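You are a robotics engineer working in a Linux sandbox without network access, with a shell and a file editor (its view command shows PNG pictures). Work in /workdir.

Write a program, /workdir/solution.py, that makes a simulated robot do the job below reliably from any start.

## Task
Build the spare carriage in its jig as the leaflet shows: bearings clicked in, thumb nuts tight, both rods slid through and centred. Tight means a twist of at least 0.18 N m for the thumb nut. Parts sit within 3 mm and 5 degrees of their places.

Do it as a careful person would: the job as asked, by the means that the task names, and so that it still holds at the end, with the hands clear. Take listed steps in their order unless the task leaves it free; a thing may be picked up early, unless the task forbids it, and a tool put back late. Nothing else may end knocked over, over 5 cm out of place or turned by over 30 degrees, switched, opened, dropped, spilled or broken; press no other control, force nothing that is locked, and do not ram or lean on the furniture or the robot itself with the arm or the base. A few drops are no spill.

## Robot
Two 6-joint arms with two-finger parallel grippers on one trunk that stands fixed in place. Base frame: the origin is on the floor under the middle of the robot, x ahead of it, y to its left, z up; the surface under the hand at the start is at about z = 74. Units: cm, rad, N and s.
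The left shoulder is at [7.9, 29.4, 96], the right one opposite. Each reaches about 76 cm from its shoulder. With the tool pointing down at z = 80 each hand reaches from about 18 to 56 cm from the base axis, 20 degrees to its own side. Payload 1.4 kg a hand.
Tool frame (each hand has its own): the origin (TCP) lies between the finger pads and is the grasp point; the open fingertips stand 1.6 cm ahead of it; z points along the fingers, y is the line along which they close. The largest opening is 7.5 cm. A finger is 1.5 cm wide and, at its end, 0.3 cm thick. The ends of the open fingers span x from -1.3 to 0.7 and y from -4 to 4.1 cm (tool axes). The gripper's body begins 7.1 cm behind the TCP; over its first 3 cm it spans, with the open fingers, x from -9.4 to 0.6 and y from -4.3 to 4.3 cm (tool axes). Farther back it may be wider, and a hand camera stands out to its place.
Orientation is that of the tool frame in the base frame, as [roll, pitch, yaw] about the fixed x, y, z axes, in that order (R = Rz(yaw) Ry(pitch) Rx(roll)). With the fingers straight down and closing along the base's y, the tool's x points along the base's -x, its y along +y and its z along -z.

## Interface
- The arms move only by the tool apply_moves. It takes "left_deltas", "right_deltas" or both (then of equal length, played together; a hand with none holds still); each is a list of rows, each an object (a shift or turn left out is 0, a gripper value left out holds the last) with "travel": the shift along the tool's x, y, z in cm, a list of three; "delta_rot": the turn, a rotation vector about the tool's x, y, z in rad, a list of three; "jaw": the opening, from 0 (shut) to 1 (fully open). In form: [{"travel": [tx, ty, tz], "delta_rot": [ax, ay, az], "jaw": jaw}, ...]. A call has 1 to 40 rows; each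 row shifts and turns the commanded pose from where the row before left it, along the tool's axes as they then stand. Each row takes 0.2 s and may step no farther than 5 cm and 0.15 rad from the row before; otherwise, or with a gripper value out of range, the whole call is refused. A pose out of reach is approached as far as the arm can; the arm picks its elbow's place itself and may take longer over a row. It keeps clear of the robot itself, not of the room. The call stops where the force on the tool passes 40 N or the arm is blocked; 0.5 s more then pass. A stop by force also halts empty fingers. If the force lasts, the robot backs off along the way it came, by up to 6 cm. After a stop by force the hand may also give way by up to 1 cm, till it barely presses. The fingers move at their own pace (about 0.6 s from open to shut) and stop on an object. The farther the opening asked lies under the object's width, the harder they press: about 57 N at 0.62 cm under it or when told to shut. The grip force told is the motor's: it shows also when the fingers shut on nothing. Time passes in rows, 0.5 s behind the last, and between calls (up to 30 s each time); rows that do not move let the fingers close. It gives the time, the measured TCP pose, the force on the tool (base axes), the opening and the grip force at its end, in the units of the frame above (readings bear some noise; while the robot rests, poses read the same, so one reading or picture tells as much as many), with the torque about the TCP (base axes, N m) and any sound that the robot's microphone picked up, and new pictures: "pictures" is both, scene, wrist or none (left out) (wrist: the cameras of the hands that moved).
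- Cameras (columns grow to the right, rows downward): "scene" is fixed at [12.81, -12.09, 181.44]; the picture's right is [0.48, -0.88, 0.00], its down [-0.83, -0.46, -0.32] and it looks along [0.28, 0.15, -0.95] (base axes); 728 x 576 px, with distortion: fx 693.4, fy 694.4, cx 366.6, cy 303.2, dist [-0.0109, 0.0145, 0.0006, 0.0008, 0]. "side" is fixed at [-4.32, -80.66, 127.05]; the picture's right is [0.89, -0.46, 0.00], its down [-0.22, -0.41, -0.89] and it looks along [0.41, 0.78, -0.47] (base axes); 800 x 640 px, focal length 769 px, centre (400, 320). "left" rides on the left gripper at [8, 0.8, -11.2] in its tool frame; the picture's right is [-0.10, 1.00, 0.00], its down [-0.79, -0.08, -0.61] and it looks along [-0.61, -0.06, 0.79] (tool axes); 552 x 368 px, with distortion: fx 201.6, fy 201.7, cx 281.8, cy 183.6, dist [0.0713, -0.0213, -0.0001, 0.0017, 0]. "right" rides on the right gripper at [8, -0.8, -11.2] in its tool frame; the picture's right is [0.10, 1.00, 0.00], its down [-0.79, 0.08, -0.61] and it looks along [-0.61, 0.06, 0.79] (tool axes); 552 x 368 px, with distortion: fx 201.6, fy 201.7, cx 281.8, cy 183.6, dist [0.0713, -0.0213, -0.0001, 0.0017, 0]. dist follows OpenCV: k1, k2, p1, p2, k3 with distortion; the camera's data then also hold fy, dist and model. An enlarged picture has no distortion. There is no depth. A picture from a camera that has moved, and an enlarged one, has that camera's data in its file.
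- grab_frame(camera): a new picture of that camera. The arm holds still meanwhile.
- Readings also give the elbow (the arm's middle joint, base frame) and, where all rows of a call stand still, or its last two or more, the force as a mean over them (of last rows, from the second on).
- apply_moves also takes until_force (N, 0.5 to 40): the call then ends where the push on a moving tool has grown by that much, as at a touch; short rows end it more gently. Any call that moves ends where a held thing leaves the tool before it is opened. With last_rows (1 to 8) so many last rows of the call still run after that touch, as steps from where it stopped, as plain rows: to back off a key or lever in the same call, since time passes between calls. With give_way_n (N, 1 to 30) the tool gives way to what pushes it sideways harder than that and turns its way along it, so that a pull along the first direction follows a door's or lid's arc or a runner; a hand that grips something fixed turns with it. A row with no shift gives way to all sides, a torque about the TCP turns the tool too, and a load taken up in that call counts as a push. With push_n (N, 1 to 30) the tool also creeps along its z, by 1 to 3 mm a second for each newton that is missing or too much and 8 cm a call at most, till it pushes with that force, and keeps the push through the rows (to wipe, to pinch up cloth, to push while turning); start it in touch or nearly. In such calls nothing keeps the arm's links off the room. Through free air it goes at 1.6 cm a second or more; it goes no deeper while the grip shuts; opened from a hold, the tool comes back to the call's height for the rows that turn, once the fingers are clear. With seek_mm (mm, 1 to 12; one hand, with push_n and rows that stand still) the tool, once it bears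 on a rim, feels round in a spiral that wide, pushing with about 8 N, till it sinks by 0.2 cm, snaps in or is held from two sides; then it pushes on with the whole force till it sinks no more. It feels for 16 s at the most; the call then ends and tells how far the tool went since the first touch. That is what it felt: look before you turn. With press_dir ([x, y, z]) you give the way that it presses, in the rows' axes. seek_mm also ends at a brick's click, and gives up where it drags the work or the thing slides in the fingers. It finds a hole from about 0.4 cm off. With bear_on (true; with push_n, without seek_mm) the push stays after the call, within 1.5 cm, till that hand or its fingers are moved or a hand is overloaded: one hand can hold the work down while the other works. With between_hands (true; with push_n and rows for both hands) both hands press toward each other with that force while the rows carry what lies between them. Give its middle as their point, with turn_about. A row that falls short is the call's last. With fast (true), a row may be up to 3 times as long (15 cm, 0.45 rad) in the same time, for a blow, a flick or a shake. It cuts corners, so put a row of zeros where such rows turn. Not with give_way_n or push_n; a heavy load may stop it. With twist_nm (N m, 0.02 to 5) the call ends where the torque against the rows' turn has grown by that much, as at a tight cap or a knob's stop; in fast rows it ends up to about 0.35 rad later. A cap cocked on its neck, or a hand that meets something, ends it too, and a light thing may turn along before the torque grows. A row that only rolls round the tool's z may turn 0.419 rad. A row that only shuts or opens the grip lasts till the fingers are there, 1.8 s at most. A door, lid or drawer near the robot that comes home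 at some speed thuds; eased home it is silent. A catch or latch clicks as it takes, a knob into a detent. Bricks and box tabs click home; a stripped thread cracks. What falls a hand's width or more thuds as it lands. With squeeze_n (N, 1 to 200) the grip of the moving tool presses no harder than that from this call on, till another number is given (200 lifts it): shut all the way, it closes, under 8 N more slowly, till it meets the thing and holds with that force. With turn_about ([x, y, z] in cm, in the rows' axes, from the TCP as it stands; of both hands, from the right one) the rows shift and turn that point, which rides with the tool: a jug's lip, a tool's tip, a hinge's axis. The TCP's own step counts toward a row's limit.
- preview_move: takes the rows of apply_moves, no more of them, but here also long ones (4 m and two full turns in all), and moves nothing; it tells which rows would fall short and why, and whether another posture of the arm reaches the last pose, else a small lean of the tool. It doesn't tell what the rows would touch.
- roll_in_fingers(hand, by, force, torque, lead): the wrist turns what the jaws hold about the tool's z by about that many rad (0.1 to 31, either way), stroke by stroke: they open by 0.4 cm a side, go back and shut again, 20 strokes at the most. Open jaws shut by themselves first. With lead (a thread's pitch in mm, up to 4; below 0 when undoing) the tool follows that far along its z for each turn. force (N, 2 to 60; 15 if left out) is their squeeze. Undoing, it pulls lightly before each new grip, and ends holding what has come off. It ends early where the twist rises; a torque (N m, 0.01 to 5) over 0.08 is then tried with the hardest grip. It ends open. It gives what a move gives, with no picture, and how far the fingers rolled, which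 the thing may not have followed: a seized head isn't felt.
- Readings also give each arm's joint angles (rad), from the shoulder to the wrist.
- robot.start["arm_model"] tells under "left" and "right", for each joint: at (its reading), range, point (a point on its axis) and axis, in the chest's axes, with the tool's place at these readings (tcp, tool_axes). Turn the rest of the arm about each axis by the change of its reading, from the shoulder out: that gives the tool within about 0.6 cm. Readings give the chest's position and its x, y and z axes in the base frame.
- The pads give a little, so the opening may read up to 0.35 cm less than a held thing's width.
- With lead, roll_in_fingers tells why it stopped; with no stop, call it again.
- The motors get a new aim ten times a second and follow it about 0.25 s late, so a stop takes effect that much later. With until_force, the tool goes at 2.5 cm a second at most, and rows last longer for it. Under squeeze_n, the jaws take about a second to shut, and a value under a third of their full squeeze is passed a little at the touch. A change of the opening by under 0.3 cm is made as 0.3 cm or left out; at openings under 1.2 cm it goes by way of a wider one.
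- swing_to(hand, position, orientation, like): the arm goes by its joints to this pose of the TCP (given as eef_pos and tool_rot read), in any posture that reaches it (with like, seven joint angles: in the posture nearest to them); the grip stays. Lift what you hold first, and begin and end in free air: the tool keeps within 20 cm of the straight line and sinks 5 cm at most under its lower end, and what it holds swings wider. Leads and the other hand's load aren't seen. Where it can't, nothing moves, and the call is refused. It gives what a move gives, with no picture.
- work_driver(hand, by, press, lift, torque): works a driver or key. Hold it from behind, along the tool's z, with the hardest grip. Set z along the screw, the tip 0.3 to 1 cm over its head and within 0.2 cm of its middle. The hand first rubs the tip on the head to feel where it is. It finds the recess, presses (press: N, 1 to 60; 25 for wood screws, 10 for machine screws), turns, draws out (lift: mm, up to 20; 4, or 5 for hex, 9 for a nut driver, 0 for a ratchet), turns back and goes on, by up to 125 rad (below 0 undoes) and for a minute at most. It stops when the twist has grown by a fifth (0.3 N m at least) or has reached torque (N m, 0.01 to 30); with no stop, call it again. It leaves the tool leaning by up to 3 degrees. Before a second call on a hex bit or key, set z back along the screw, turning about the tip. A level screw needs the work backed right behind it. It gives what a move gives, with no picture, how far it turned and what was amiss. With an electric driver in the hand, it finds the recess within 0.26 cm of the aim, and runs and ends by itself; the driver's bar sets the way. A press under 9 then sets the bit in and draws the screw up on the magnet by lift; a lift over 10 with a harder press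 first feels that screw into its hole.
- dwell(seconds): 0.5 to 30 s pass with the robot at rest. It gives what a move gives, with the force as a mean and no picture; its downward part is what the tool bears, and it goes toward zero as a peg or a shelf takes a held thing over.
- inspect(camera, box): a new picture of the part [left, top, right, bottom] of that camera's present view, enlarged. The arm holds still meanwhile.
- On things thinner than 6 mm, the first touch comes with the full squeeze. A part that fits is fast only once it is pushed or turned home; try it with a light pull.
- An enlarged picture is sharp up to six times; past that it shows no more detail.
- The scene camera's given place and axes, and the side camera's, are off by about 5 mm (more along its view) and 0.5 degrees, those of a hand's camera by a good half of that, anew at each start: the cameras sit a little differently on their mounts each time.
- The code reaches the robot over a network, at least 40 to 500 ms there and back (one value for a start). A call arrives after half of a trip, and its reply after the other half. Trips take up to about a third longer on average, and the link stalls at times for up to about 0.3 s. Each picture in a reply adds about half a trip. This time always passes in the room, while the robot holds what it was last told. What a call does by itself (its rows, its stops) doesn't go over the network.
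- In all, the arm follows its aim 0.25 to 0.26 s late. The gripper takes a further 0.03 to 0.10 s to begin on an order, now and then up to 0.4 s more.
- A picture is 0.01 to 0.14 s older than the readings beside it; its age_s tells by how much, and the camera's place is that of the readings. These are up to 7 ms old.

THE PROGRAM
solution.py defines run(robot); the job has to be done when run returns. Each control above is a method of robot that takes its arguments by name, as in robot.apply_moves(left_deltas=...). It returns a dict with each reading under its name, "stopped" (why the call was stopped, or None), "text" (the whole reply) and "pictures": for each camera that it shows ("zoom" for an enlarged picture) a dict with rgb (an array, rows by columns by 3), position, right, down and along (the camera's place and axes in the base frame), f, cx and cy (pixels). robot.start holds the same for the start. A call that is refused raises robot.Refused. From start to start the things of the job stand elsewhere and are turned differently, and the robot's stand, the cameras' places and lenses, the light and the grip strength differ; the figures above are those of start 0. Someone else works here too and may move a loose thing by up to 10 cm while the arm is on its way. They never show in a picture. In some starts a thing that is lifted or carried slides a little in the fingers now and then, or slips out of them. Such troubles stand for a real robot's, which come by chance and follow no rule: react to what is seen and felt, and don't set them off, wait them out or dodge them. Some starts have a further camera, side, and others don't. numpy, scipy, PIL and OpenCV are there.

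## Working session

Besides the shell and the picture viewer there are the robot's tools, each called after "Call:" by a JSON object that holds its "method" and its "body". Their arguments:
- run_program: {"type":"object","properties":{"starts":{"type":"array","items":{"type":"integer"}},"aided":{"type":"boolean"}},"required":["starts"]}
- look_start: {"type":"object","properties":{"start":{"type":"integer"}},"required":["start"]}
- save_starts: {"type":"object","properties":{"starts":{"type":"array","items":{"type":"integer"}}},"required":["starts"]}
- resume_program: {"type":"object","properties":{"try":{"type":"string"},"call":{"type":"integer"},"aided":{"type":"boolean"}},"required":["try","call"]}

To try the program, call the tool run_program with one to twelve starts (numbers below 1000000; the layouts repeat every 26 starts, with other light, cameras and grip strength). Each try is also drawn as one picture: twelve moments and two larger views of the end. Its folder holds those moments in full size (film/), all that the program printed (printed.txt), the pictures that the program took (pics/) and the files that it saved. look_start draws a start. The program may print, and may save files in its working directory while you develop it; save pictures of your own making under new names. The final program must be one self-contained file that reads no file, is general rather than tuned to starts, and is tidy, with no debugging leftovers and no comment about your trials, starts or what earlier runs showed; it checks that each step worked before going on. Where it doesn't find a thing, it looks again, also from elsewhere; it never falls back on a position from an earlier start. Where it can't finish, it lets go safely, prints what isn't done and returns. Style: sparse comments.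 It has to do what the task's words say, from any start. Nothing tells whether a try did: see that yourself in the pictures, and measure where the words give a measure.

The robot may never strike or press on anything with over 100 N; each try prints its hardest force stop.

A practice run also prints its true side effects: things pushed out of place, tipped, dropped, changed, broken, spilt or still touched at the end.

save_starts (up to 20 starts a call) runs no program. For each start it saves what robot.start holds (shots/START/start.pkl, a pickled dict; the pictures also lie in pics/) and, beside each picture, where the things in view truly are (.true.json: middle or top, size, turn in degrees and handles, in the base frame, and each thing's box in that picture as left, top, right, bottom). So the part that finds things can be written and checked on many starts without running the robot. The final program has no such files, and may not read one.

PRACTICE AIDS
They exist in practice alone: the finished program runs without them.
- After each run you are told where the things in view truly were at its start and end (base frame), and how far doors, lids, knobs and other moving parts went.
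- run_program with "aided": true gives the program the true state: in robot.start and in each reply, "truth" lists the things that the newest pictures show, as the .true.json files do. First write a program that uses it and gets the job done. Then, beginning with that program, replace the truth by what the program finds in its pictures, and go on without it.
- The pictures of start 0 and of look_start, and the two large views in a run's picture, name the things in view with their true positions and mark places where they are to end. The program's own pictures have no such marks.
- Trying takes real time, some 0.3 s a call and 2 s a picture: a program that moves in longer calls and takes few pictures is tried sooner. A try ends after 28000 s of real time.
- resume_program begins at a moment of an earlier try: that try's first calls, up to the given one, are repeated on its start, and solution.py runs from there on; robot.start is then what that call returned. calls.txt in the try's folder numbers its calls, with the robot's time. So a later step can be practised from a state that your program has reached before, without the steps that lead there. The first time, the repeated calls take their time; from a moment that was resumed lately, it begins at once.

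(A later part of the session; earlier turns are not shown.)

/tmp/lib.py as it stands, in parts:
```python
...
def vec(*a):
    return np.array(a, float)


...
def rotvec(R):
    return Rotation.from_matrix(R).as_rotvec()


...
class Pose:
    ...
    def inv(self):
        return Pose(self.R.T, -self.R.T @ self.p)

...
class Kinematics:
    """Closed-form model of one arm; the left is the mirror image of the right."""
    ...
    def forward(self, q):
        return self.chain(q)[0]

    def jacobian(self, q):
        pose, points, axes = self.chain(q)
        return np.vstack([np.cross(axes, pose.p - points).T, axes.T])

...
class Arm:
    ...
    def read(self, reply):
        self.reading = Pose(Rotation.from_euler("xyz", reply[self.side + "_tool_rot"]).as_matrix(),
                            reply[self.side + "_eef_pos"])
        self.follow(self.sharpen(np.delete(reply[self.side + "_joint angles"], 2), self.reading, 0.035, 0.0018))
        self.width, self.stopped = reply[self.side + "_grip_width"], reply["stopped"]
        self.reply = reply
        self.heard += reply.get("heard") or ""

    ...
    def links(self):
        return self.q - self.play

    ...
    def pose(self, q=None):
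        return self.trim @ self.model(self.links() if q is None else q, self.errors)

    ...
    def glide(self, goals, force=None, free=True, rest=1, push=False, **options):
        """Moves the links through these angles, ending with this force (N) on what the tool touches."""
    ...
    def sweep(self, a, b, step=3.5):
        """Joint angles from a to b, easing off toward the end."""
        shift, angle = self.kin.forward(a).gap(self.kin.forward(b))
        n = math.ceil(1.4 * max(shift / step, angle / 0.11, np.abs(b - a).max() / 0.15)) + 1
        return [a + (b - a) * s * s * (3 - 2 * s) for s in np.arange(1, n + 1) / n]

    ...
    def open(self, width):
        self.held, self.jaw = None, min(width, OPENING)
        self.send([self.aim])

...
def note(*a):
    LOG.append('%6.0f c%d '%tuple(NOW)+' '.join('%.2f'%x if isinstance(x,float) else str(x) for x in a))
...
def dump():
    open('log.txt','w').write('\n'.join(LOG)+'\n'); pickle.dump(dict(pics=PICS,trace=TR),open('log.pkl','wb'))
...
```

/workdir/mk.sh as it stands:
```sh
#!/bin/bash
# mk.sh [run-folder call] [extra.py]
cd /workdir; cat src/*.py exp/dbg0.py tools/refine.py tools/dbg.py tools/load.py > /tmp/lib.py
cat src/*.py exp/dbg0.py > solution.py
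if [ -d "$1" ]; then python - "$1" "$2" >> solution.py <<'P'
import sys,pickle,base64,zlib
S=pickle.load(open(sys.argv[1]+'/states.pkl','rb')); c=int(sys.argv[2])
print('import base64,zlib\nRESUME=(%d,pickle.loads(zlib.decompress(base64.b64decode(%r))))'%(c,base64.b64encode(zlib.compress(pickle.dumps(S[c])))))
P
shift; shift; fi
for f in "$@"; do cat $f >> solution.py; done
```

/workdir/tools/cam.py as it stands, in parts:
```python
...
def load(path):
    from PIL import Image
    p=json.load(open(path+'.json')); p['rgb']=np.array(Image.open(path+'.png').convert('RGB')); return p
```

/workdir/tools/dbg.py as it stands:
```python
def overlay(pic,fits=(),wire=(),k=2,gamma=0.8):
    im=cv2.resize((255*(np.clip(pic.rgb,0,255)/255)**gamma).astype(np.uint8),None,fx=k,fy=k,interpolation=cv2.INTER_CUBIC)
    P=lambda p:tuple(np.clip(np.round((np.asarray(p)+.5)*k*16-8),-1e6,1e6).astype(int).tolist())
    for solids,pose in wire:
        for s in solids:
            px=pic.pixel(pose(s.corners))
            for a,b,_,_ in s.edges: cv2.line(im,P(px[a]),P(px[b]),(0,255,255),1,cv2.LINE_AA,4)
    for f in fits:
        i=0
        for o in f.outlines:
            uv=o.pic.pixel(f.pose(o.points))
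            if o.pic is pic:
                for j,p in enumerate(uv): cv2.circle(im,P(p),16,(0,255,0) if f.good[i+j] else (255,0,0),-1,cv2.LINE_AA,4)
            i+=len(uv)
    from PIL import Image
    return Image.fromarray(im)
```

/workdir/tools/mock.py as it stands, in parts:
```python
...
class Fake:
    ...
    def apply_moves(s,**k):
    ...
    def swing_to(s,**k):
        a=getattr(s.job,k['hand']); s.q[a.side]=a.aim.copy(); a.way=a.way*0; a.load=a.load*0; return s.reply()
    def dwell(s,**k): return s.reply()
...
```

```bash
cd /workdir; python3 - <<'E'
import pickle,numpy as np
np.set_printoptions(precision=0,suppress=True,linewidth=250)
o=pickle.load(open('runs/018_start2012/noise.pkl','rb'))
for k,X in o.items():
    if k!='dt': print(k); print(X[:,1:4].T*1000)
E
sed -n 1,12p runs/018_start2012/calls.txt; grep -n -i "stop" runs/018_start2012/calls.txt | head; cat runs/018_start2012/log.txt | head
```

```text
('reach', 'rows3')
[[-37. -40. -34. -30. -40. -37. -33. -37. -37. -48. -49. -46.]
 [ 55.  62.  51.  46.  57.  50.  43.  54.  55.  68.  81.  66.]
 [-40. -41. -32. -34. -43. -40. -37. -40. -29. -48. -46. -37.]]
('reach', 'rows3+6')
[[-50. -39. -53. -41. -56. -49. -51. -50. -51. -64. -48. -49.]
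 [ 69.  52.  74.  52.  81.  69.  69.  68.  72.  92.  71.  69.]
 [-40. -33. -43. -31. -47. -40. -41. -40. -44. -50. -41. -40.]]
('reach', 'eased')
[[-62. -66. -70. -70. -69. -75. -81. -75. -77. -80. -85. -85.]
 [ 78.  86.  94.  92.  94. 109. 119. 109. 108. 108. 127. 122.]
 [-43. -49. -52. -50. -52. -59. -63. -59. -59. -59. -66. -64.]]
('reach', 'swing')
[[-46. -49. -46. -46. -43. -48. -48. -49. -47. -46. -46. -47.]
 [ 26.  24.  13.  18.  12.  25.  20.  20.  19.  17.  15.  17.]
 [-55. -53. -48. -51. -49. -53. -52. -52. -52. -52. -50. -51.]]
('down', 'rows3')
[[ -15.  -23.  -20.  -20.  -11.  -35.    0.  -18.    1.   10.    9.  -10.]
 [   3.   24.  -35. -123.  127.  106.  109.  101.  104.   76.   87.  107.]
 [  24.    9.   41.  172.   88.   83.   98.   97.   96.  117.  107.   88.]]
('down', 'rows3+6')
[[-34. -32. -32. -11. -20. -27. -28. -16.   2. -32. -18. -18.]
 [132. 132. 139.  90. 109. 120. 118.  88.  62. 127.  88.  94.]
 [ 56.  58.  55.  80.  69.  60.  66.  81.  95.  62.  88.  80.]]
('down', 'eased')
[[-28. -23. -35. -34. -36. -39. -38. -32. -34. -37. -37. -43.]
 [121. 105.  97.  92. 109. 132. 110. 122. 125. 108. 118. 113.]
 [ 66.  72.  62.  70.  70.  55.  61.  64.  64.  70.  67.  57.]]
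('down', 'swing')
[[-21. -27. -32. -25. -31. -21. -24. -21. -25. -16. -30. -31.]
 [ -2. -16. -14.   1.  -9.   3. -18. -16. -28. -20.   6.  -2.]
 [ 55.  34.  28.  28.  26.  39.  28.  44.  40.  39.  27.  28.]]
1 0.9 s swing_to
2 1.9 s swing_to
3 6.2 s apply_moves
4 7.6 s apply_moves
5 9.0 s apply_moves
6 10.6 s apply_moves
7 11.9 s apply_moves
8 13.3 s apply_moves
9 14.7 s apply_moves
10 16.0 s apply_moves
11 17.4 s apply_moves
12 18.8 s apply_moves
```

```bash
cd /workdir; cat > exp/noise.py <<'E'
def main(job,extra):
    arm=job.right; R=arm.robot; out={}; rng=np.random.default_rng(1)
    def got(r):
        arm.read(r)
        extra=[l for l in r['text'].split('\n') if not l.startswith(('left_','right_','time','chest'))]
        if extra or r['stopped']: note(r['stopped'],extra)
    def rows(aims,**o):
        poses=[arm.kin.forward(q) for q in [arm.aim]+aims]
        got(R.apply_moves(right_deltas=[{"travel": d.p.tolist(), "delta_rot": rotvec(d.R).tolist()} for d in (a.inv() @ b for a, b in zip(poses, poses[1:]))],**o))
        arm.aim=aims[-1]
    def swing(aim):
        h=arm.kin.forward(aim)
        got(R.swing_to(hand='right',position=h.p.tolist(),orientation=Rotation.from_matrix(h.R).as_euler("xyz").tolist()))
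        arm.aim=aim
    B=vec(0.1,0.95,0.68,0.95,1.57,0.0)
    arm.glide(arm.sweep(arm.links(),B)); print(arm.pose().p); swing(B)
    ways={'rows':lambda a,b:rows([a+(b-a)*s for s in (.4,.7,.9,1,1)]),
          'swing':lambda a,b:swing(b),
          'rows2':lambda a,b:rows([a+(b-a)*s for s in (.5,1)]),
          'rows9':lambda a,b:rows([a+(b-a)*s for s in (.3,.55,.75,.88,.95,.98,.99,.995,1)]),
          'swing+':lambda a,b:swing(b)}
    for k,f in ways.items():
        X=[]; swing(B)
        for i in range(45):
            while True:
                b=B+rng.uniform(-1,1,6)*vec(.04,.08,.09,.08,.06,.06)
                if (np.abs(b-arm.aim)>vec(.015,.075,.06,.06,.045,.04)).all(): break
            a,q=arm.aim,arm.q; f(a,b); q1=arm.q
            if k in('swing+','rows2'): got(R.dwell(seconds=0.5))
            X.append([a,b,q,q1,arm.q])
        out[k]=np.array(X)
    pickle.dump(out,open('noise.pkl','wb'))
E
./mk.sh exp/noise.py
```

```text
(no output)
```

Call:
{"method": "run_program", "body": {"starts": [2012]}}

```text
start 2012: the program ran to its end; ended at 145 s after 104 calls; force stops 0; side effects: none; picture: runs/019_start2012/film.png
truly, at the start (base frame, cm): belt idler middle [48.8, 21.0, 74.7], turned 176.0 degrees; belt idler middle [50.0, 37.1, 74.7], turned 92.0 degrees; belt idler middle [79.0, 31.5, 74.7], turned -163.0 degrees; belt idler middle [45.0, -5.6, 74.7], turned 63.0 degrees; spacer middle [42.0, 6.5, 75.0], turned -45.0 degrees; spacer middle [70.0, 13.9, 75.0], turned 104.0 degrees; guide rod middle [46.7, -22.7, 76.0], turned -83.0 degrees; guide rod middle [51.0, -22.2, 76.0], turned -83.0 degrees; cover plate middle [41.9, 22.9, 75.6], turned -96.0 degrees; linear bearing middle [49.4, 28.5, 74.7], turned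 52.0 degrees; linear bearing middle [72.2, 27.2, 74.7], turned -49.0 degrees; linear bearing middle [56.2, 23.2, 75.8], turned -26.0 degrees; linear bearing middle [40.8, -3.8, 74.7], turned 150.0 degrees; thumb nut middle [46.0, 36.0, 74.6], turned 84.0 degrees; thumb nut middle [44.8, 11.0, 74.6], turned -129.0 degrees; rod rest middle [48.8, -22.5, 75.0], turned -83.0 degrees
truly, at the end (base frame, cm): belt idler middle [48.8, 21.0, 74.7], turned 176.0 degrees; belt idler middle [50.0, 37.1, 74.7], turned 92.0 degrees; belt idler middle [79.0, 31.5, 74.7], turned -163.0 degrees; belt idler middle [45.0, -5.6, 74.7], turned 63.0 degrees; spacer middle [42.0, 6.5, 75.0], turned -45.0 degrees; spacer middle [70.0, 13.9, 75.0], turned 104.0 degrees; guide rod middle [46.7, -22.7, 76.0], turned -83.0 degrees; guide rod middle [51.0, -22.2, 76.0], turned -83.0 degrees; cover plate middle [41.9, 22.9, 75.6], turned -96.0 degrees; linear bearing middle [49.4, 28.5, 74.7], turned 52.0 degrees; linear bearing middle [72.2, 27.2, 74.7], turned -49.0 degrees; linear bearing middle [56.2, 23.2, 75.8], turned -26.0 degrees; linear bearing middle [40.8, -3.8, 74.7], turned 150.0 degrees; thumb nut middle [46.0, 36.0, 74.6], turned 84.0 degrees; thumb nut middle [44.8, 11.0, 74.6], turned -129.0 degrees; rod rest middle [48.8, -22.5, 75.0], turned -83.0 degrees
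[ 62.81 -24.19  92.14]
Refused: row 1 steps farther than a row can; nothing moved at 6 s
```

```bash
cd /workdir; cat > /tmp/n1.py <<'E'
import pickle,numpy as np,sys,glob
np.set_printoptions(precision=1,suppress=True,linewidth=250)
o=pickle.load(open(sorted(glob.glob('runs/*/noise.pkl'))[-1],'rb'))
for k,X in o.items():
    a,b,q,q1,q2=X.transpose(1,0,2); way=np.sign(b-a); lag=(b-q2)*1000; res=lag*0; print('==',k,'late',np.abs(q2-q1).mean(0)*1000)
    for j in range(6):
        for w in (1,-1):
            m=way[:,j]==w; res[m,j]=lag[m,j]-lag[m,j].mean()
    print(' +',np.array([lag[way[:,j]>0,j].mean() for j in range(6)]),' -',np.array([lag[way[:,j]<0,j].mean() for j in range(6)]),'sd',res.std(0))
    print(np.round(res[:,1:4].T).astype(int))
E
python3 /tmp/n1.py; head runs/019*/log.txt
```

```text
     6 c6 None ["right joints allow a turn about the tool's z of: [2.094, -2.094]"]
     6 c7 None ["right joints allow a turn about the tool's z of: [2.094, -2.094]"]
     6 c8 None ["right joints allow a turn about the tool's z of: [1.92, -2.094]"]
     6 c9 None ["right joints allow a turn about the tool's z of: [2.094, -1.92]"]
     6 c10 None ["right joints allow a turn about the tool's z of: [2.094, -2.094]"]
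     6 c11 None ["right joints allow a turn about the tool's z of: [2.094, -1.92]"]
     6 c12 None ["right joints allow a turn about the tool's z of: [2.094, -2.094]"]
     6 c13 None ["right joints allow a turn about the tool's z of: [2.094, -1.92]"]
     6 c14 None ["right joints allow a turn about the tool's z of: [2.094, -2.094]"]
     6 c15 None ["right joints allow a turn about the tool's z of: [2.094, -2.094]"]Traceback (most recent call last):
  File "/tmp/n1.py", line 5, in <module>
    a,b,q,q1,q2=X.transpose(1,0,2); way=np.sign(b-a); lag=(b-q2)*1000; res=lag*0; print('==',k,'late',np.abs(q2-q1).mean(0)*1000)
                ~~~~~~~~~~~^^^^^^^
ValueError: axes don't match array
```

```bash
cd /workdir; sed -i "s/for s in (.5,1)\]/for s in (.34,.67,1)]/; s/for s in (.4,.7,.9,1,1)/for s in (.3,.6,.85,1,1)/; s/'time','chest'))\]/'time','chest')) and 'joints allow' not in l]/" exp/noise.py; ./mk.sh exp/noise.py
```

```text
(no output)
```

Call:
{"method": "run_program", "body": {"starts": [2012]}}

```text
start 2012: the program ran to its end; ended at 480 s after 324 calls; force stops 0; side effects: none; picture: runs/020_start2012/film.png
truly, at the start (base frame, cm): belt idler middle [48.8, 21.0, 74.7], turned 176.0 degrees; belt idler middle [50.0, 37.1, 74.7], turned 92.0 degrees; belt idler middle [79.0, 31.5, 74.7], turned -163.0 degrees; belt idler middle [45.0, -5.6, 74.7], turned 63.0 degrees; spacer middle [42.0, 6.5, 75.0], turned -45.0 degrees; spacer middle [70.0, 13.9, 75.0], turned 104.0 degrees; guide rod middle [46.7, -22.7, 76.0], turned -83.0 degrees; guide rod middle [51.0, -22.2, 76.0], turned -83.0 degrees; cover plate middle [41.9, 22.9, 75.6], turned -96.0 degrees; linear bearing middle [49.4, 28.5, 74.7], turned 52.0 degrees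; linear bearing middle [72.2, 27.2, 74.7], turned -49.0 degrees; linear bearing middle [56.2, 23.2, 75.8], turned -26.0 degrees; linear bearing middle [40.8, -3.8, 74.7], turned 150.0 degrees; thumb nut middle [46.0, 36.0, 74.6], turned 84.0 degrees; thumb nut middle [44.8, 11.0, 74.6], turned -129.0 degrees; rod rest middle [48.8, -22.5, 75.0], turned -83.0 degrees
truly, at the end (base frame, cm): belt idler middle [48.8, 21.0, 74.7], turned 176.0 degrees; belt idler middle [50.0, 37.1, 74.7], turned 92.0 degrees; belt idler middle [79.0, 31.5, 74.7], turned -163.0 degrees; belt idler middle [45.0, -5.6, 74.7], turned 63.0 degrees; spacer middle [42.0, 6.5, 75.0], turned -45.0 degrees; spacer middle [70.0, 13.9, 75.0], turned 104.0 degrees; guide rod middle [46.7, -22.7, 76.0], turned -83.0 degrees; guide rod middle [51.0, -22.2, 76.0], turned -83.0 degrees; cover plate middle [41.9, 22.9, 75.6], turned -96.0 degrees; linear bearing middle [49.4, 28.5, 74.7], turned 52.0 degrees; linear bearing middle [72.2, 27.2, 74.7], turned -49.0 degrees; linear bearing middle [56.2, 23.2, 75.8], turned -26.0 degrees; linear bearing middle [40.8, -3.8, 74.7], turned 150.0 degrees; thumb nut middle [46.0, 36.0, 74.6], turned 84.0 degrees; thumb nut middle [44.8, 11.0, 74.6], turned -129.0 degrees; rod rest middle [48.8, -22.5, 75.0], turned -83.0 degrees
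[ 62.81 -24.19  92.14]
```

```bash
cd /workdir; python3 /tmp/n1.py; head runs/020*/log.txt
```

```text
== rows late [0. 0. 0. 0. 0. 0.]
 + [ 4.4 25.9  6.1 17.4 19.7 14.1]  - [ -5.4 -32.6 -13.2 -13.  -20.4 -14.3] sd [ 1.5  9.9 12.4  6.4  1.8  2.2]
[[  4   3  -6   9  14  -3  -2 -12 -23 -13  -7  13  -1   3  -5  -6 -14  -2  -2   3   7  20  -3 -16  11  10   0  10   6   8   6 -25   7  10  13   2   2   7   0   2 -16  -6   7 -13  -3]
 [ -3  -7   1  -5 -14   0  -8   3   7  35   5 -17   7   2  17  11  28   7  -4  -8 -19 -20   1  11  -1 -12  12 -12 -13  -5  -3   5  -8 -12  16   0  -6 -12   1 -19  23  15 -13  12   4]
 [  0  -3   3  11   6 -12   1  -7  -3 -14  -2   3  -2 -10  -5   6 -12  -9   4   1   9   8   0  -2   4   4   1   8   4   6  -5  -1  -7   1  -5  -6  12  11   6   4  -3  -4  -9   6   3]]
== swing late [0. 0. 0. 0. 0. 0.]
 + [ 3.5 25.2 17.7 32.9 26.2 21.5]  - [ -3.8 -38.1 -21.6 -30.2 -25.5 -20.6] sd [ 1.7  7.9 10.9  9.   3.3  2.8]
[[  6  -2   8  -3  20 -11  -3   4  -7   0   0  -1  -6   5  12  -8   4  -4  -8  -4  -6  -3  -7 -14   7  -7  -8   0  11  -8  -6  -1  20   5 -16   7  -4  -1  -7   2   6   3   9   3  11]
 [-28   7 -20  23  -7   5   2 -14   0 -14  -3  11  13 -16  -8 -10   9  12   7   4 -13   9  20  -7  11   9  -4  -6  11   8   9  -2  -3 -15  21  -2   2 -10   1  -8   1  -7   2   0   1]
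 [  7 -14  21 -13  16  -4   6   1   4  -4   8 -12   4   3  15  -6   1 -11  -4   5  -5  -9  -2  -4   3 -14  -3   3  12 -17   1  -4  16   1 -15   3  -2  -5   3  -3  18  -6   1  -4   9]]
== rows2 late [0.4 2.9 6.9 8.6 3.1 4.2]
 + [ 4.4 26.9  5.1 18.2 20.1 14.1]  - [ -2.9 -29.3 -18.5 -13.2 -18.3 -12.5] sd [ 2.3  8.9 16.4  9.4  2.3  2. ]
[[-14   8 -16   6   1   6   0   5  21  -8  15   1   8  11  -2   8   2  -7  -4   9  12  -7  -9   2   4 -19 -11  -2 -11 -16  10  -8   2   0   6   4  -9   4  11   7  -5  -2   1  -3 -11]
 [ 16 -15  30 -11  -4   3   9  -3 -14   1 -18 -11  -7 -18  26 -15 -14  20   1 -36 -12   3  15 -23  -5  27  18  16  19  26   9   9  36 -16  -8 -26   3   3  -7  -7   4 -18  -6 -12  12]
 [-11   5 -15   5   8  -5   5  -2   9  -1   8   8   6   6 -10   5  10 -17  -1  25  18  -1 -10  13   7 -17 -12 -11 -12 -12  10  -3  -6   2   4  -4 -13  -6   8  -1  -1   6   3   5  -5]]
== rows9 late [0. 0. 0. 0. 0. 0.]
 + [ 6.  28.   0.1 19.8 20.3 13.4]  - [ -6.7 -36.  -14.  -10.6 -20.8 -14.3] sd [ 1.3  7.7 13.8  8.8  1.9  2.4]
[[ -8  -2  -9  19   7  -2  -3  11  -5 -13   5  -9  -2   5   6   6  -6  -8  -1   1 -12  -2   2   1   4   7 -10  -2  -2   1   0   7  10  -6  -2 -11  21  -2 -11   0  -2   5   8  -7   9]
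 [ 10   0   3  -3 -11  21  -4   4  -6  21  -7  18   2   8 -13  -1   3  33   1  14  17   0  -5   0 -11 -14  18   2   7  -8  -5 -19 -23  10  -7  18 -46  -1  10  -2  -6 -12 -10  13 -21]
 [-12  -7  -8  19   4   1  -1   7  -6 -15  -2  -8  -4  -9   2  -5  -2 -22   2 -13   0  -1  -3   5  -2   8  10  -9   2  10   0   6  12  -5   3  -7  24   4  -8   4   7   4   8  -8  13]]
== swing+ late [ 1.9 10.2 11.7  7.9  5.   7.7]
 + [ 2.2 21.   7.9 16.9 19.5 13.7]  - [ -1.9 -30.2 -15.9 -13.8 -19.3 -13.4] sd [ 2.2  9.5 13.6  6.5  2.   2. ]
[[  5  10  16 -10   6  -3  -2  -2   7   0 -25  17  -8  12 -16   7  10  -4 -16   1   2 -17   5   2 -14   0   5  -9  10  -6  16  -6  -4  15  -1  -3  -4   3  -4   5   9 -11   8   1  -4]
 [ -2  -2 -24  14 -12  -1  -1  26  -6  -8 -10 -22   7 -12  26  -2 -20   5  31  10  -8  18   5   1  14 -10 -11   3 -27   4 -13   9 -10   3  -7   0  -1  24   1  -3 -11   6  -2  30  -9]
 [ -6 -12   7  -2   7  -4   5 -14  -6   6   0  -1  11  -1  -5   2   8  -6  -3  -1   2  -6  -5   5   1   5   6  -1  14  -2  15  -8   2   5  -4   6 -13  -5   0   2   4  -4  -1  -8   5]]
```

```bash
cd /workdir; cat > /tmp/n2.py <<'E'
exec(open('/tmp/lib.py').read())
import glob
np.set_printoptions(precision=2,suppress=True,linewidth=250)
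o=pickle.load(open(sorted(glob.glob('runs/*/noise.pkl'))[-1],'rb'))
kin=Kinematics('right',vec(6,-30,96))
A=[]
for k,X in o.items():
    if k=='swing': continue
    a,b,q,q1,q2=X.transpose(1,0,2); way=np.sign(b-a); lag=(b-q2)*1000; res=lag*0
    for j in range(6):
        for w in (1,-1):
            m=way[:,j]==w; res[m,j]=lag[m,j]-lag[m,j].mean()
    cart=np.array([kin.jacobian(bb)@r/1000 for bb,r in zip(b,res)])*[10,10,10,1000,1000,1000]
    print(k,'cart sd mm, mrad',cart.std(0),'autocorr',np.array([np.corrcoef(res[1:,j],res[:-1,j])[0,1] for j in range(6)]))
    A.append(np.c_[res,way,(b-a)*10,(b-b.mean(0))*10,np.r_[np.zeros((1,6)),res[:-1]]/10])
A=np.vstack(A)
for j in range(6):
    c=np.linalg.lstsq(A[:,6:],A[:,j],rcond=None)[0]; print(j,'sd %.1f -> %.1f'%(A[:,j].std(),(A[:,j]-A[:,6:]@c).std()),c.reshape(4,6).round(1).tolist())
print(np.corrcoef(A[:,:6].T)); w,v=np.linalg.eigh(np.cov(A[:,1:4].T)); print(np.sqrt(w),v)
E
python3 /tmp/n2.py
```

```text
rows cart sd mm, mrad [1.67 0.85 4.06 2.   9.23 2.19] autocorr [0.14 0.19 0.14 0.22 0.29 0.18]
rows2 cart sd mm, mrad [ 1.6   1.25  4.21  2.18 10.58  2.46] autocorr [ 0.07 -0.06  0.04  0.12  0.09  0.15]
rows9 cart sd mm, mrad [1.63 0.66 3.17 1.75 9.26 2.22] autocorr [ 0.18 -0.13 -0.17 -0.03  0.1  -0.05]
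swing+ cart sd mm, mrad [ 1.87  1.27  4.63  1.97 10.35  3.14] autocorr [-0.09 -0.41 -0.19 -0.21 -0.01 -0.27]
0 sd 1.9 -> 1.5 [[2.3, 0.6, 0.3, 0.4, 0.2, -0.5], [-5.9, -0.2, -0.7, 0.1, 0.5, 0.9], [0.1, -0.8, 1.0, -1.5, -0.2, -0.1], [0.8, 0.2, 0.1, -0.1, -0.3, 1.9]]
1 sd 9.0 -> 8.2 [[-1.0, 4.8, 0.1, 0.1, -4.7, 1.9], [3.9, -5.0, -3.0, 0.6, 12.0, -1.5], [-4.2, 0.6, 2.2, -0.2, -10.4, -4.1], [5.4, -0.1, 0.8, 1.5, 5.2, -10.5]]
2 sd 14.1 -> 12.5 [[2.7, 2.6, -5.5, -0.8, -0.3, -0.5], [-5.0, -5.7, 2.3, -1.4, -1.3, -3.5], [5.7, -3.6, 5.6, -0.5, 6.4, 8.3], [-5.7, 0.9, 0.6, -1.4, -5.6, 16.4]]
3 sd 7.9 -> 7.2 [[1.2, -1.0, 3.7, -4.7, -1.9, 0.4], [-2.2, 3.6, -4.1, 5.6, 3.7, 3.1], [-1.7, -2.0, -1.8, -0.3, -3.1, -6.5], [0.0, -0.4, -0.5, 1.1, 7.4, -7.4]]
4 sd 2.0 -> 1.9 [[-0.2, 0.2, -0.4, 0.8, -0.4, -0.7], [0.7, 0.3, -0.1, -1.0, -0.1, 1.2], [0.6, -1.0, 0.5, -0.1, 2.0, -0.4], [0.4, 0.2, 0.1, 0.1, 0.6, 1.0]]
5 sd 2.2 -> 2.0 [[-0.4, 1.6, 0.0, -0.0, 0.0, -1.8], [1.1, -1.2, -0.6, -0.2, 0.8, 2.6], [0.1, -0.7, 0.7, 0.3, -0.5, 0.1], [0.6, -0.0, 0.0, 0.1, -0.8, 0.7]]
[[ 1.   -0.01  0.03  0.05  0.32  0.26]
 [-0.01  1.   -0.66  0.53  0.03  0.12]
 [ 0.03 -0.66  1.   -0.68  0.01 -0.02]
 [ 0.05  0.53 -0.68  1.    0.08  0.12]
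 [ 0.32  0.03  0.01  0.08  1.    0.35]
 [ 0.26  0.12 -0.02  0.12  0.35  1.  ]]
[ 5.35  6.18 16.7 ] [[-0.03  0.9  -0.43]
 [ 0.4   0.4   0.83]
 [ 0.92 -0.14 -0.37]]
```

```bash
cd /workdir; for d in runs/01[3-9]* runs/020*; do echo $d $(stat -c %y $d/solution.py | cut -c12-19) $(stat -c %y $d/calls.txt | cut -c12-19) calls $(wc -l < $d/calls.txt) pics $(ls $d/pics 2>/dev/null| wc -l) first $(ls -tr $d/pics 2>/dev/null | head -1 | xargs -I{} stat -c %y $d/pics/{} | cut -c12-19) $(tail -1 $d/calls.txt); done; nproc; cat src/f_plan.py
```

```text
runs/013_start1074 13:45:20 00:00:00 calls 138 pics 32 first 00:00:00 138 195.9 s inspect
runs/015_start1092 14:01:22 00:00:00 calls 216 pics 140 first 00:00:00 216 452.0 s inspect
runs/015_start1093 14:01:24 00:00:00 calls 271 pics 164 first 00:00:00 271 461.6 s apply_moves
runs/015_start1094 14:01:25 00:00:00 calls 171 pics 132 first 00:00:00 171 242.2 s inspect
runs/015_start1095 14:01:25 00:00:00 calls 199 pics 128 first 00:00:00 199 344.8 s inspect
runs/015_start1096 14:00:41 00:00:00 calls 71 pics 90 first 00:00:00 71 118.0 s inspect
runs/015_start1098 14:00:37 00:00:00 calls 192 pics 134 first 00:00:00 192 290.6 s inspect
runs/015_start1099 14:00:42 00:00:00 calls 264 pics 136 first 00:00:00 264 374.5 s apply_moves
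runs/015_start1100 13:59:51 00:00:00 calls 220 pics 140 first 00:00:00 220 427.0 s inspect
runs/015_start1105 14:00:39 00:00:00 calls 171 pics 126 first 00:00:00 171 264.9 s inspect
runs/015_start1107 13:59:53 00:00:00 calls 152 pics 138 first 00:00:00 152 202.9 s inspect
runs/015_start1109 13:59:52 00:00:00 calls 226 pics 136 first 00:00:00 226 330.4 s inspect
runs/015_start1116 13:59:51 00:00:00 calls 217 pics 140 first 00:00:00 217 410.5 s inspect
runs/016_start1092 14:30:10 00:00:00 calls 425 pics 34 first 00:00:00 425 831.7 s inspect
runs/017_start2002 15:37:41 00:00:00 calls 1453 pics 936 first 00:00:00 1453 2422.5 s inspect
runs/017_start2012 15:37:42 00:00:00 calls 1470 pics 608 first 00:00:00 1470 2474.1 s swing_to
runs/018_start2012 17:36:13 00:00:00 calls 231 pics 8 first 00:00:00 231 361.5 s swing_to
runs/019_start2012 17:46:01 00:00:00 calls 103 pics 8 first 00:00:00 103 144.8 s dwell
runs/020_start2012 17:49:28 00:00:00 calls 324 pics 8 first 00:00:00 324 479.4 s dwell
2


# ---------------------------------------------------------------- planning

TILTS = np.r_[-30:45:5, 44, 47, 50, 52] * RAD
CLEAR = 0.1


class Hull:
    """Several convex solids, each grown by a margin."""

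    def __init__(self, solids, margins):
        self.normals = np.vstack([s.normals for s in solids]).T
        self.offsets = np.concatenate([s.offsets + m for s, m in zip(solids, margins)])
        self.starts = np.cumsum([0] + [len(s.offsets) for s in solids[:-1]])

    def distance(self, points):
        return np.maximum.reduceat(points @ self.normals - self.offsets, self.starts, 1).min(1)


class Hand:
    """The gripper with its wrist and camera, for keeping clear of things."""

    def __init__(self, sign, width):
        across = lambda side, y0, y1: Solid(*[[(x, y, z) for x, z in side] for y in (y0, y1)], DARK)
        solids = finger_solids(width)[:4] + [
            across([(0.6, -4.5), (-6.5, -4.5), (-9.5, -5), (-9.5, -6), (0.6, -6)], -width / 2 - 2.4, width / 2 + 2.4),
            prism(oblong(-4.45, 0, 5.05, max(4.3, width / 2 + 2.8)), -8.7, -6, DARK),
            cylinder(2.9, -19, -8.7, DARK, n=8, x=-4.4),
            prism(oblong(-7.5, 0, 6, 3.3), -20, -14, DARK),
            prism(oblong(3, 0.4 * sign, 5, 0.9), -12.9, -11.7, DARK),
            across([(8.9, -11), (10.2, -12.3), (8.6, -13.9), (7, -12.3)], 0.8 * sign - 1.2, 0.8 * sign + 1.2)]
        margins = [0, 0.1, 0, 0.1, 0.3, 0.4, 0.8, 1.0, 0.4, 0.35]
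        self.hull = Hull(solids, margins)
        self.corners = np.vstack([s.corners for s in solids])
        self.margins = np.repeat(margins, [len(s.corners) for s in solids])


hand_of = functools.lru_cache(None)(Hand)


class Room:
    """What the hand has to keep clear of."""

    def __init__(self, things):
        self.points = np.vstack([t.pose(t.kind.points) for t in things])
        slabs = [s.placed(t.pose) for t in things for s in t.kind.slabs]
        self.slabs = Hull(slabs, [0.0] * len(slabs))
        self.tree = spatial.cKDTree(self.points)

    def distance(self, points):
        return min(self.gap(points).min(), self.tree.query(points)[0].min())

    def gap(self, points):
        return np.minimum(points[:, 2] - TABLE, self.slabs.distance(points))

    def clearance(self, arm, tool, width):
        hand = hand_of(arm.sign, round(width, 1))
        least = np.min(self.gap(tool(hand.corners)) - hand.margins)
        if least > 0:
            local = (self.points - tool.p) @ tool.R
            near = (np.abs(local[:, 1]) < 8) & (np.abs(local[:, 0] + 1.5) < 14) & (np.abs(local[:, 2] + 9) < 13)
            least = min(least, hand.hull.distance(local[near]).min(initial=9))
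        return least

    def ease(self, arm, tool, widths, clear=CLEAR, lift=4.0, margin=0.12):
        """How well the arm can take up this pose from above; None if it can't."""
        q, spare = arm.solve(tool)
        if spare < margin or arm.solve(tool.moved(lift * UP))[1] < margin - 0.07:
            return None
        least = 9
        for pose, width in [(tool, w) for w in widths] + [(tool.moved(1.2 * UP), widths[0])]:
            least = min(least, self.clearance(arm, pose, width))
            if least < clear:
                return None
        return (min(least, 0.6) / 0.6 + 0.8 * math.sqrt(min(spare, 2.5) / 2.5)
                - 0.3 * math.acos(min(1, -tool.R[2, 2])) - 0.1 * abs(q[5]))


class Grip:
    """A way to take a thing: the tool's pose, the thing's pose in the tool, and its width."""

    def __init__(self, tool, hold, width, cost=0.0):
        self.tool, self.hold, self.width, self.cost = tool, hold, width, cost
        self.key = tuple(np.round(np.r_[hold.R[:, 2] * 12, hold.p * 4]).astype(int))


def pinch(R, centre, depth):
    """The tool's pose with its fingers' lowest corner this far below a point between them."""
    anchor = vec(0.5 * np.clip(-R[2, 0] / 0.64, -1, 1), 0, 1.49)
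    lowest = min(R[2] @ vec(x, 0, 1.49) for x in (FRONT, -0.65))
    return Pose(R, vec(*(centre - R @ anchor)[:2], centre[2] - depth - lowest))


def small_grips(part):
    kind, centre, axis = part.kind, part.pose.p, part.pose.R[:, 2]
    upright = abs(axis[2]) > 0.995
    if upright:
        axis = np.sign(axis[2]) * UP
    if kind is not NUT and axis[2] < 0:
        axis = -axis
    below = min(kind.extent(axis), 1.0) - 0.3
    for yaw in (0 if upright else math.atan2(axis[1], axis[0])) + np.arange(36) * 10 * RAD:
        for tilt in TILTS:
            R = tool_axes(yaw, tilt)
            local = R.T @ axis
            skew = math.asin(min(1, abs(local[1])))
            if skew < (12 if abs(axis[2]) > 0.5 else 31) * RAD:
                tool, width, local = pinch(R, centre, below), 2 * kind.radius, unit(local * (1, 0, 1))
            elif skew > 78 * RAD and kind is BEARING:
                tool, width, local, skew = pinch(R, centre, 0.25), 2 * kind.half, vec(0, 1, 0), math.pi / 2 - skew
            else:
                continue
            if kind is not NUT and local[2] > 0:
                local = -local
            grip = Grip(tool, Pose(about(local), tool.inv()(centre)), width, 1.5 * skew)
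            grip.span = width * math.cos(skew) + 2 * (kind.half + kind.radius - width / 2) * math.sin(skew)
            yield grip


def cover_grips(cover):
    for yaw, tilt, roll in itertools.product((90, -90), range(0, 55, 5), (0, 6, -6, 11, -11)):
        R = cover.pose.R @ rot(roll * RAD * vec(0, 1, 0)) @ tool_axes(yaw * RAD, tilt * RAD)
        for y in (0, -1.8, 1.8, -5.2, 5.2):
            depth = min(0.65 + 2.5 * abs(roll) * RAD, cover.pose.p[2] - TABLE - 0.12 - 2.9 * abs(roll) * RAD)
            tool = pinch(R, cover.pose([0, y, 0]), depth)
            grip = Grip(tool, tool.inv() @ cover.pose, 5.0, 0.05 * abs(y) + 0.04 * abs(roll))
            grip.span, grip.key = 5.0, (yaw, tilt, roll, y)
            yield grip


def rod_grips(rod):
    for sign, tilt, lean, ahead in itertools.product((1, -1), (25, 30, 35), range(-48, 49, 8), (12.0, 13.5)):
        axis = sign * rod.pose.R[:, 2]
        R = rot(lean * RAD * axis) @ tool_axes(math.atan2(axis[1], axis[0]), tilt * RAD)
        depth = min(0.9, rod.pose.p[2] - TABLE - 0.12)
        tool = pinch(R, rod.pose.p + (10 - ahead) * axis, depth)
        tool = tool.moved(R[:, 1] * tool.inv()(rod.pose.p)[1])
        cost = 0.03 * (35 - tilt) + 0.004 * abs(lean) + 0.1 * (ahead - 12)
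        grip = Grip(tool, Pose(about(R.T @ axis), tool.inv()(rod.pose.p)), 0.8, cost)
        grip.span, grip.key = 0.8, (tilt, ahead)
        yield grip


def nut_grip(centre, heading, tilt):
    return pinch(tool_axes(heading, tilt), centre, 0.2)


def grips(thing):
    return {COVER: cover_grips, ROD: rod_grips}.get(thing.kind, small_grips)(thing)


def seatings(kind, place):
    """The poses in which a thing fills its place."""
    if kind is COVER:
        return [place, place @ Pose(rot(math.pi * UP))]
    flips = (0,) if kind is NUT else (0, math.pi)
    return [place @ Pose(rot([flip, 0, 0]) @ rot(spin * UP)) for flip in flips for spin in np.arange(0, 360, 6) * RAD]


def best(choices):
    """Of (merit, ...) tuples, the best one that has a merit."""
    return max((c for c in choices if c[0] is not None), key=lambda c: c[0], default=None)
```

```bash
cd /workdir; for d in runs/015_start1092 runs/015_start1116 runs/016* runs/017* runs/018* runs/020*; do echo $d; stat -c '   %n %y %z' $d/log.pkl $d/film.png $d/calls.txt $d | cut -c1-120; done; ps aux | head -20
```

```text
runs/015_start1092
   runs/015_start1092/log.pkl 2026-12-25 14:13:51.126471513 +0000 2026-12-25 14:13:51.126471513 +0000
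   runs/015_start1092/film.png 1970-01-01 00:00:00.000000000 +0000 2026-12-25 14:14:13.462472330 +0000
   runs/015_start1092/calls.txt 1970-01-01 00:00:00.000000000 +0000 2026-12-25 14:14:13.462472330 +0000
   runs/015_start1092 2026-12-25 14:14:13.486472331 +0000 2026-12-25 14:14:13.486472331 +0000
runs/015_start1116
   runs/015_start1116/log.pkl 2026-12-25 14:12:04.834467628 +0000 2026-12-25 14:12:04.834467628 +0000
   runs/015_start1116/film.png 1970-01-01 00:00:00.000000000 +0000 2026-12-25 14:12:27.934468473 +0000
   runs/015_start1116/calls.txt 1970-01-01 00:00:00.000000000 +0000 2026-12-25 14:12:27.934468473 +0000
   runs/015_start1116 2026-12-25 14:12:27.950468473 +0000 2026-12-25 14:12:27.950468473 +0000
runs/016_start1092
   runs/016_start1092/log.pkl 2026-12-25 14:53:48.070559120 +0000 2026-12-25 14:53:48.070559120 +0000
   runs/016_start1092/film.png 1970-01-01 00:00:00.000000000 +0000 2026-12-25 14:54:42.018561091 +0000
   runs/016_start1092/calls.txt 1970-01-01 00:00:00.000000000 +0000 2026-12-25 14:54:42.018561091 +0000
   runs/016_start1092 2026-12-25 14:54:42.102561094 +0000 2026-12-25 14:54:42.102561094 +0000
runs/017_start2002
   runs/017_start2002/log.pkl 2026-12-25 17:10:53.878859766 +0000 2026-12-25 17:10:53.878859766 +0000
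   runs/017_start2002/film.png 1970-01-01 00:00:00.000000000 +0000 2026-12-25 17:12:46.250863873 +0000
   runs/017_start2002/calls.txt 1970-01-01 00:00:00.000000000 +0000 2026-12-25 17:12:46.254863874 +0000
   runs/017_start2002 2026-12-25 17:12:46.714863890 +0000 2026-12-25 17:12:46.714863890 +0000
runs/017_start2012
   runs/017_start2012/log.pkl 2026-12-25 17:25:56.150892744 +0000 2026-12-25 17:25:56.150892744 +0000
   runs/017_start2012/film.png 1970-01-01 00:00:00.000000000 +0000 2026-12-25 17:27:33.842896314 +0000
   runs/017_start2012/calls.txt 1970-01-01 00:00:00.000000000 +0000 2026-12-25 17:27:33.842896314 +0000
   runs/017_start2012 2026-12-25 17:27:34.342896332 +0000 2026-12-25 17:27:34.342896332 +0000
runs/018_start2012
   runs/018_start2012/log.pkl 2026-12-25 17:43:55.294690782 +0000 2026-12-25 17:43:55.294690782 +0000
   runs/018_start2012/film.png 1970-01-01 00:00:00.000000000 +0000 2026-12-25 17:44:14.978932905 +0000
   runs/018_start2012/calls.txt 1970-01-01 00:00:00.000000000 +0000 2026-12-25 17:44:14.978932905 +0000
   runs/018_start2012 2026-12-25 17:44:15.070932908 +0000 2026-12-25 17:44:15.070932908 +0000
runs/020_start2012
   runs/020_start2012/log.pkl 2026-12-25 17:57:15.022410715 +0000 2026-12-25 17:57:15.022410715 +0000
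   runs/020_start2012/film.png 1970-01-01 00:00:00.000000000 +0000 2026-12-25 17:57:34.218962116 +0000
   runs/020_start2012/calls.txt 1970-01-01 00:00:00.000000000 +0000 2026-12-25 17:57:34.218962116 +0000
   runs/020_start2012 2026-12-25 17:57:34.242962117 +0000 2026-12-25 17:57:34.242962117 +0000
USER       PID %CPU %MEM    VSZ   RSS TTY      STAT START   TIME COMMAND
root         1  0.3  0.3  66644 14480 ?        S<Ll 11:42   1:08 /process_api --firecracker-init --addr 0.0.0.0:2024 --max-ws-buffer-size 32768 --block-local-connections --log-vsock-port 5002 --control-vsock-port 5001 --listen-vsock-port 2024 --tcp-readiness-only --auth-required
root         2  0.0  0.0      0     0 ?        S    11:42   0:00 [kthreadd]
root         3  0.0  0.0      0     0 ?        S    11:42   0:00 [pool_workqueue_release]
root         4  0.0  0.0      0     0 ?        I<   11:42   0:00 [kworker/R-rcu_gp]
root         5  0.0  0.0      0     0 ?        I<   11:42   0:00 [kworker/R-sync_wq]
root         6  0.0  0.0      0     0 ?        I<   11:42   0:00 [kworker/R-kvfree_rcu_reclaim]
root         7  0.0  0.0      0     0 ?        I<   11:42   0:00 [kworker/R-slub_flushwq]
root         8  0.0  0.0      0     0 ?        I<   11:42   0:00 [kworker/R-netns]
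root        10  0.0  0.0      0     0 ?        I<   11:42   0:00 [kworker/0:0H-kblockd]
root        13  0.0  0.0      0     0 ?        I<   11:42   0:00 [kworker/R-mm_percpu_wq]
root        14  0.0  0.0      0     0 ?        S    11:42   0:00 [ksoftirqd/0]
root        15  0.0  0.0      0     0 ?        I    11:42   0:02 [rcu_preempt]
root        16  0.0  0.0      0     0 ?        S    11:42   0:00 [rcu_exp_par_gp_kthread_worker/0]
root        17  0.0  0.0      0     0 ?        S    11:42   0:00 [rcu_exp_gp_kthread_worker]
root        18  0.0  0.0      0     0 ?        S    11:42   0:00 [migration/0]
root        19  0.0  0.0      0     0 ?        I<   11:42   0:00 [kworker/R-vmap_drain]
root        20  0.0  0.0      0     0 ?        I<   11:42   0:00 [kworker/R-vmap_drain_helpers]
root        21  0.0  0.0      0     0 ?        S    11:42   0:00 [cpuhp/0]
root        22  0.0  0.0      0     0 ?        S    11:42   0:00 [cpuhp/1]
```

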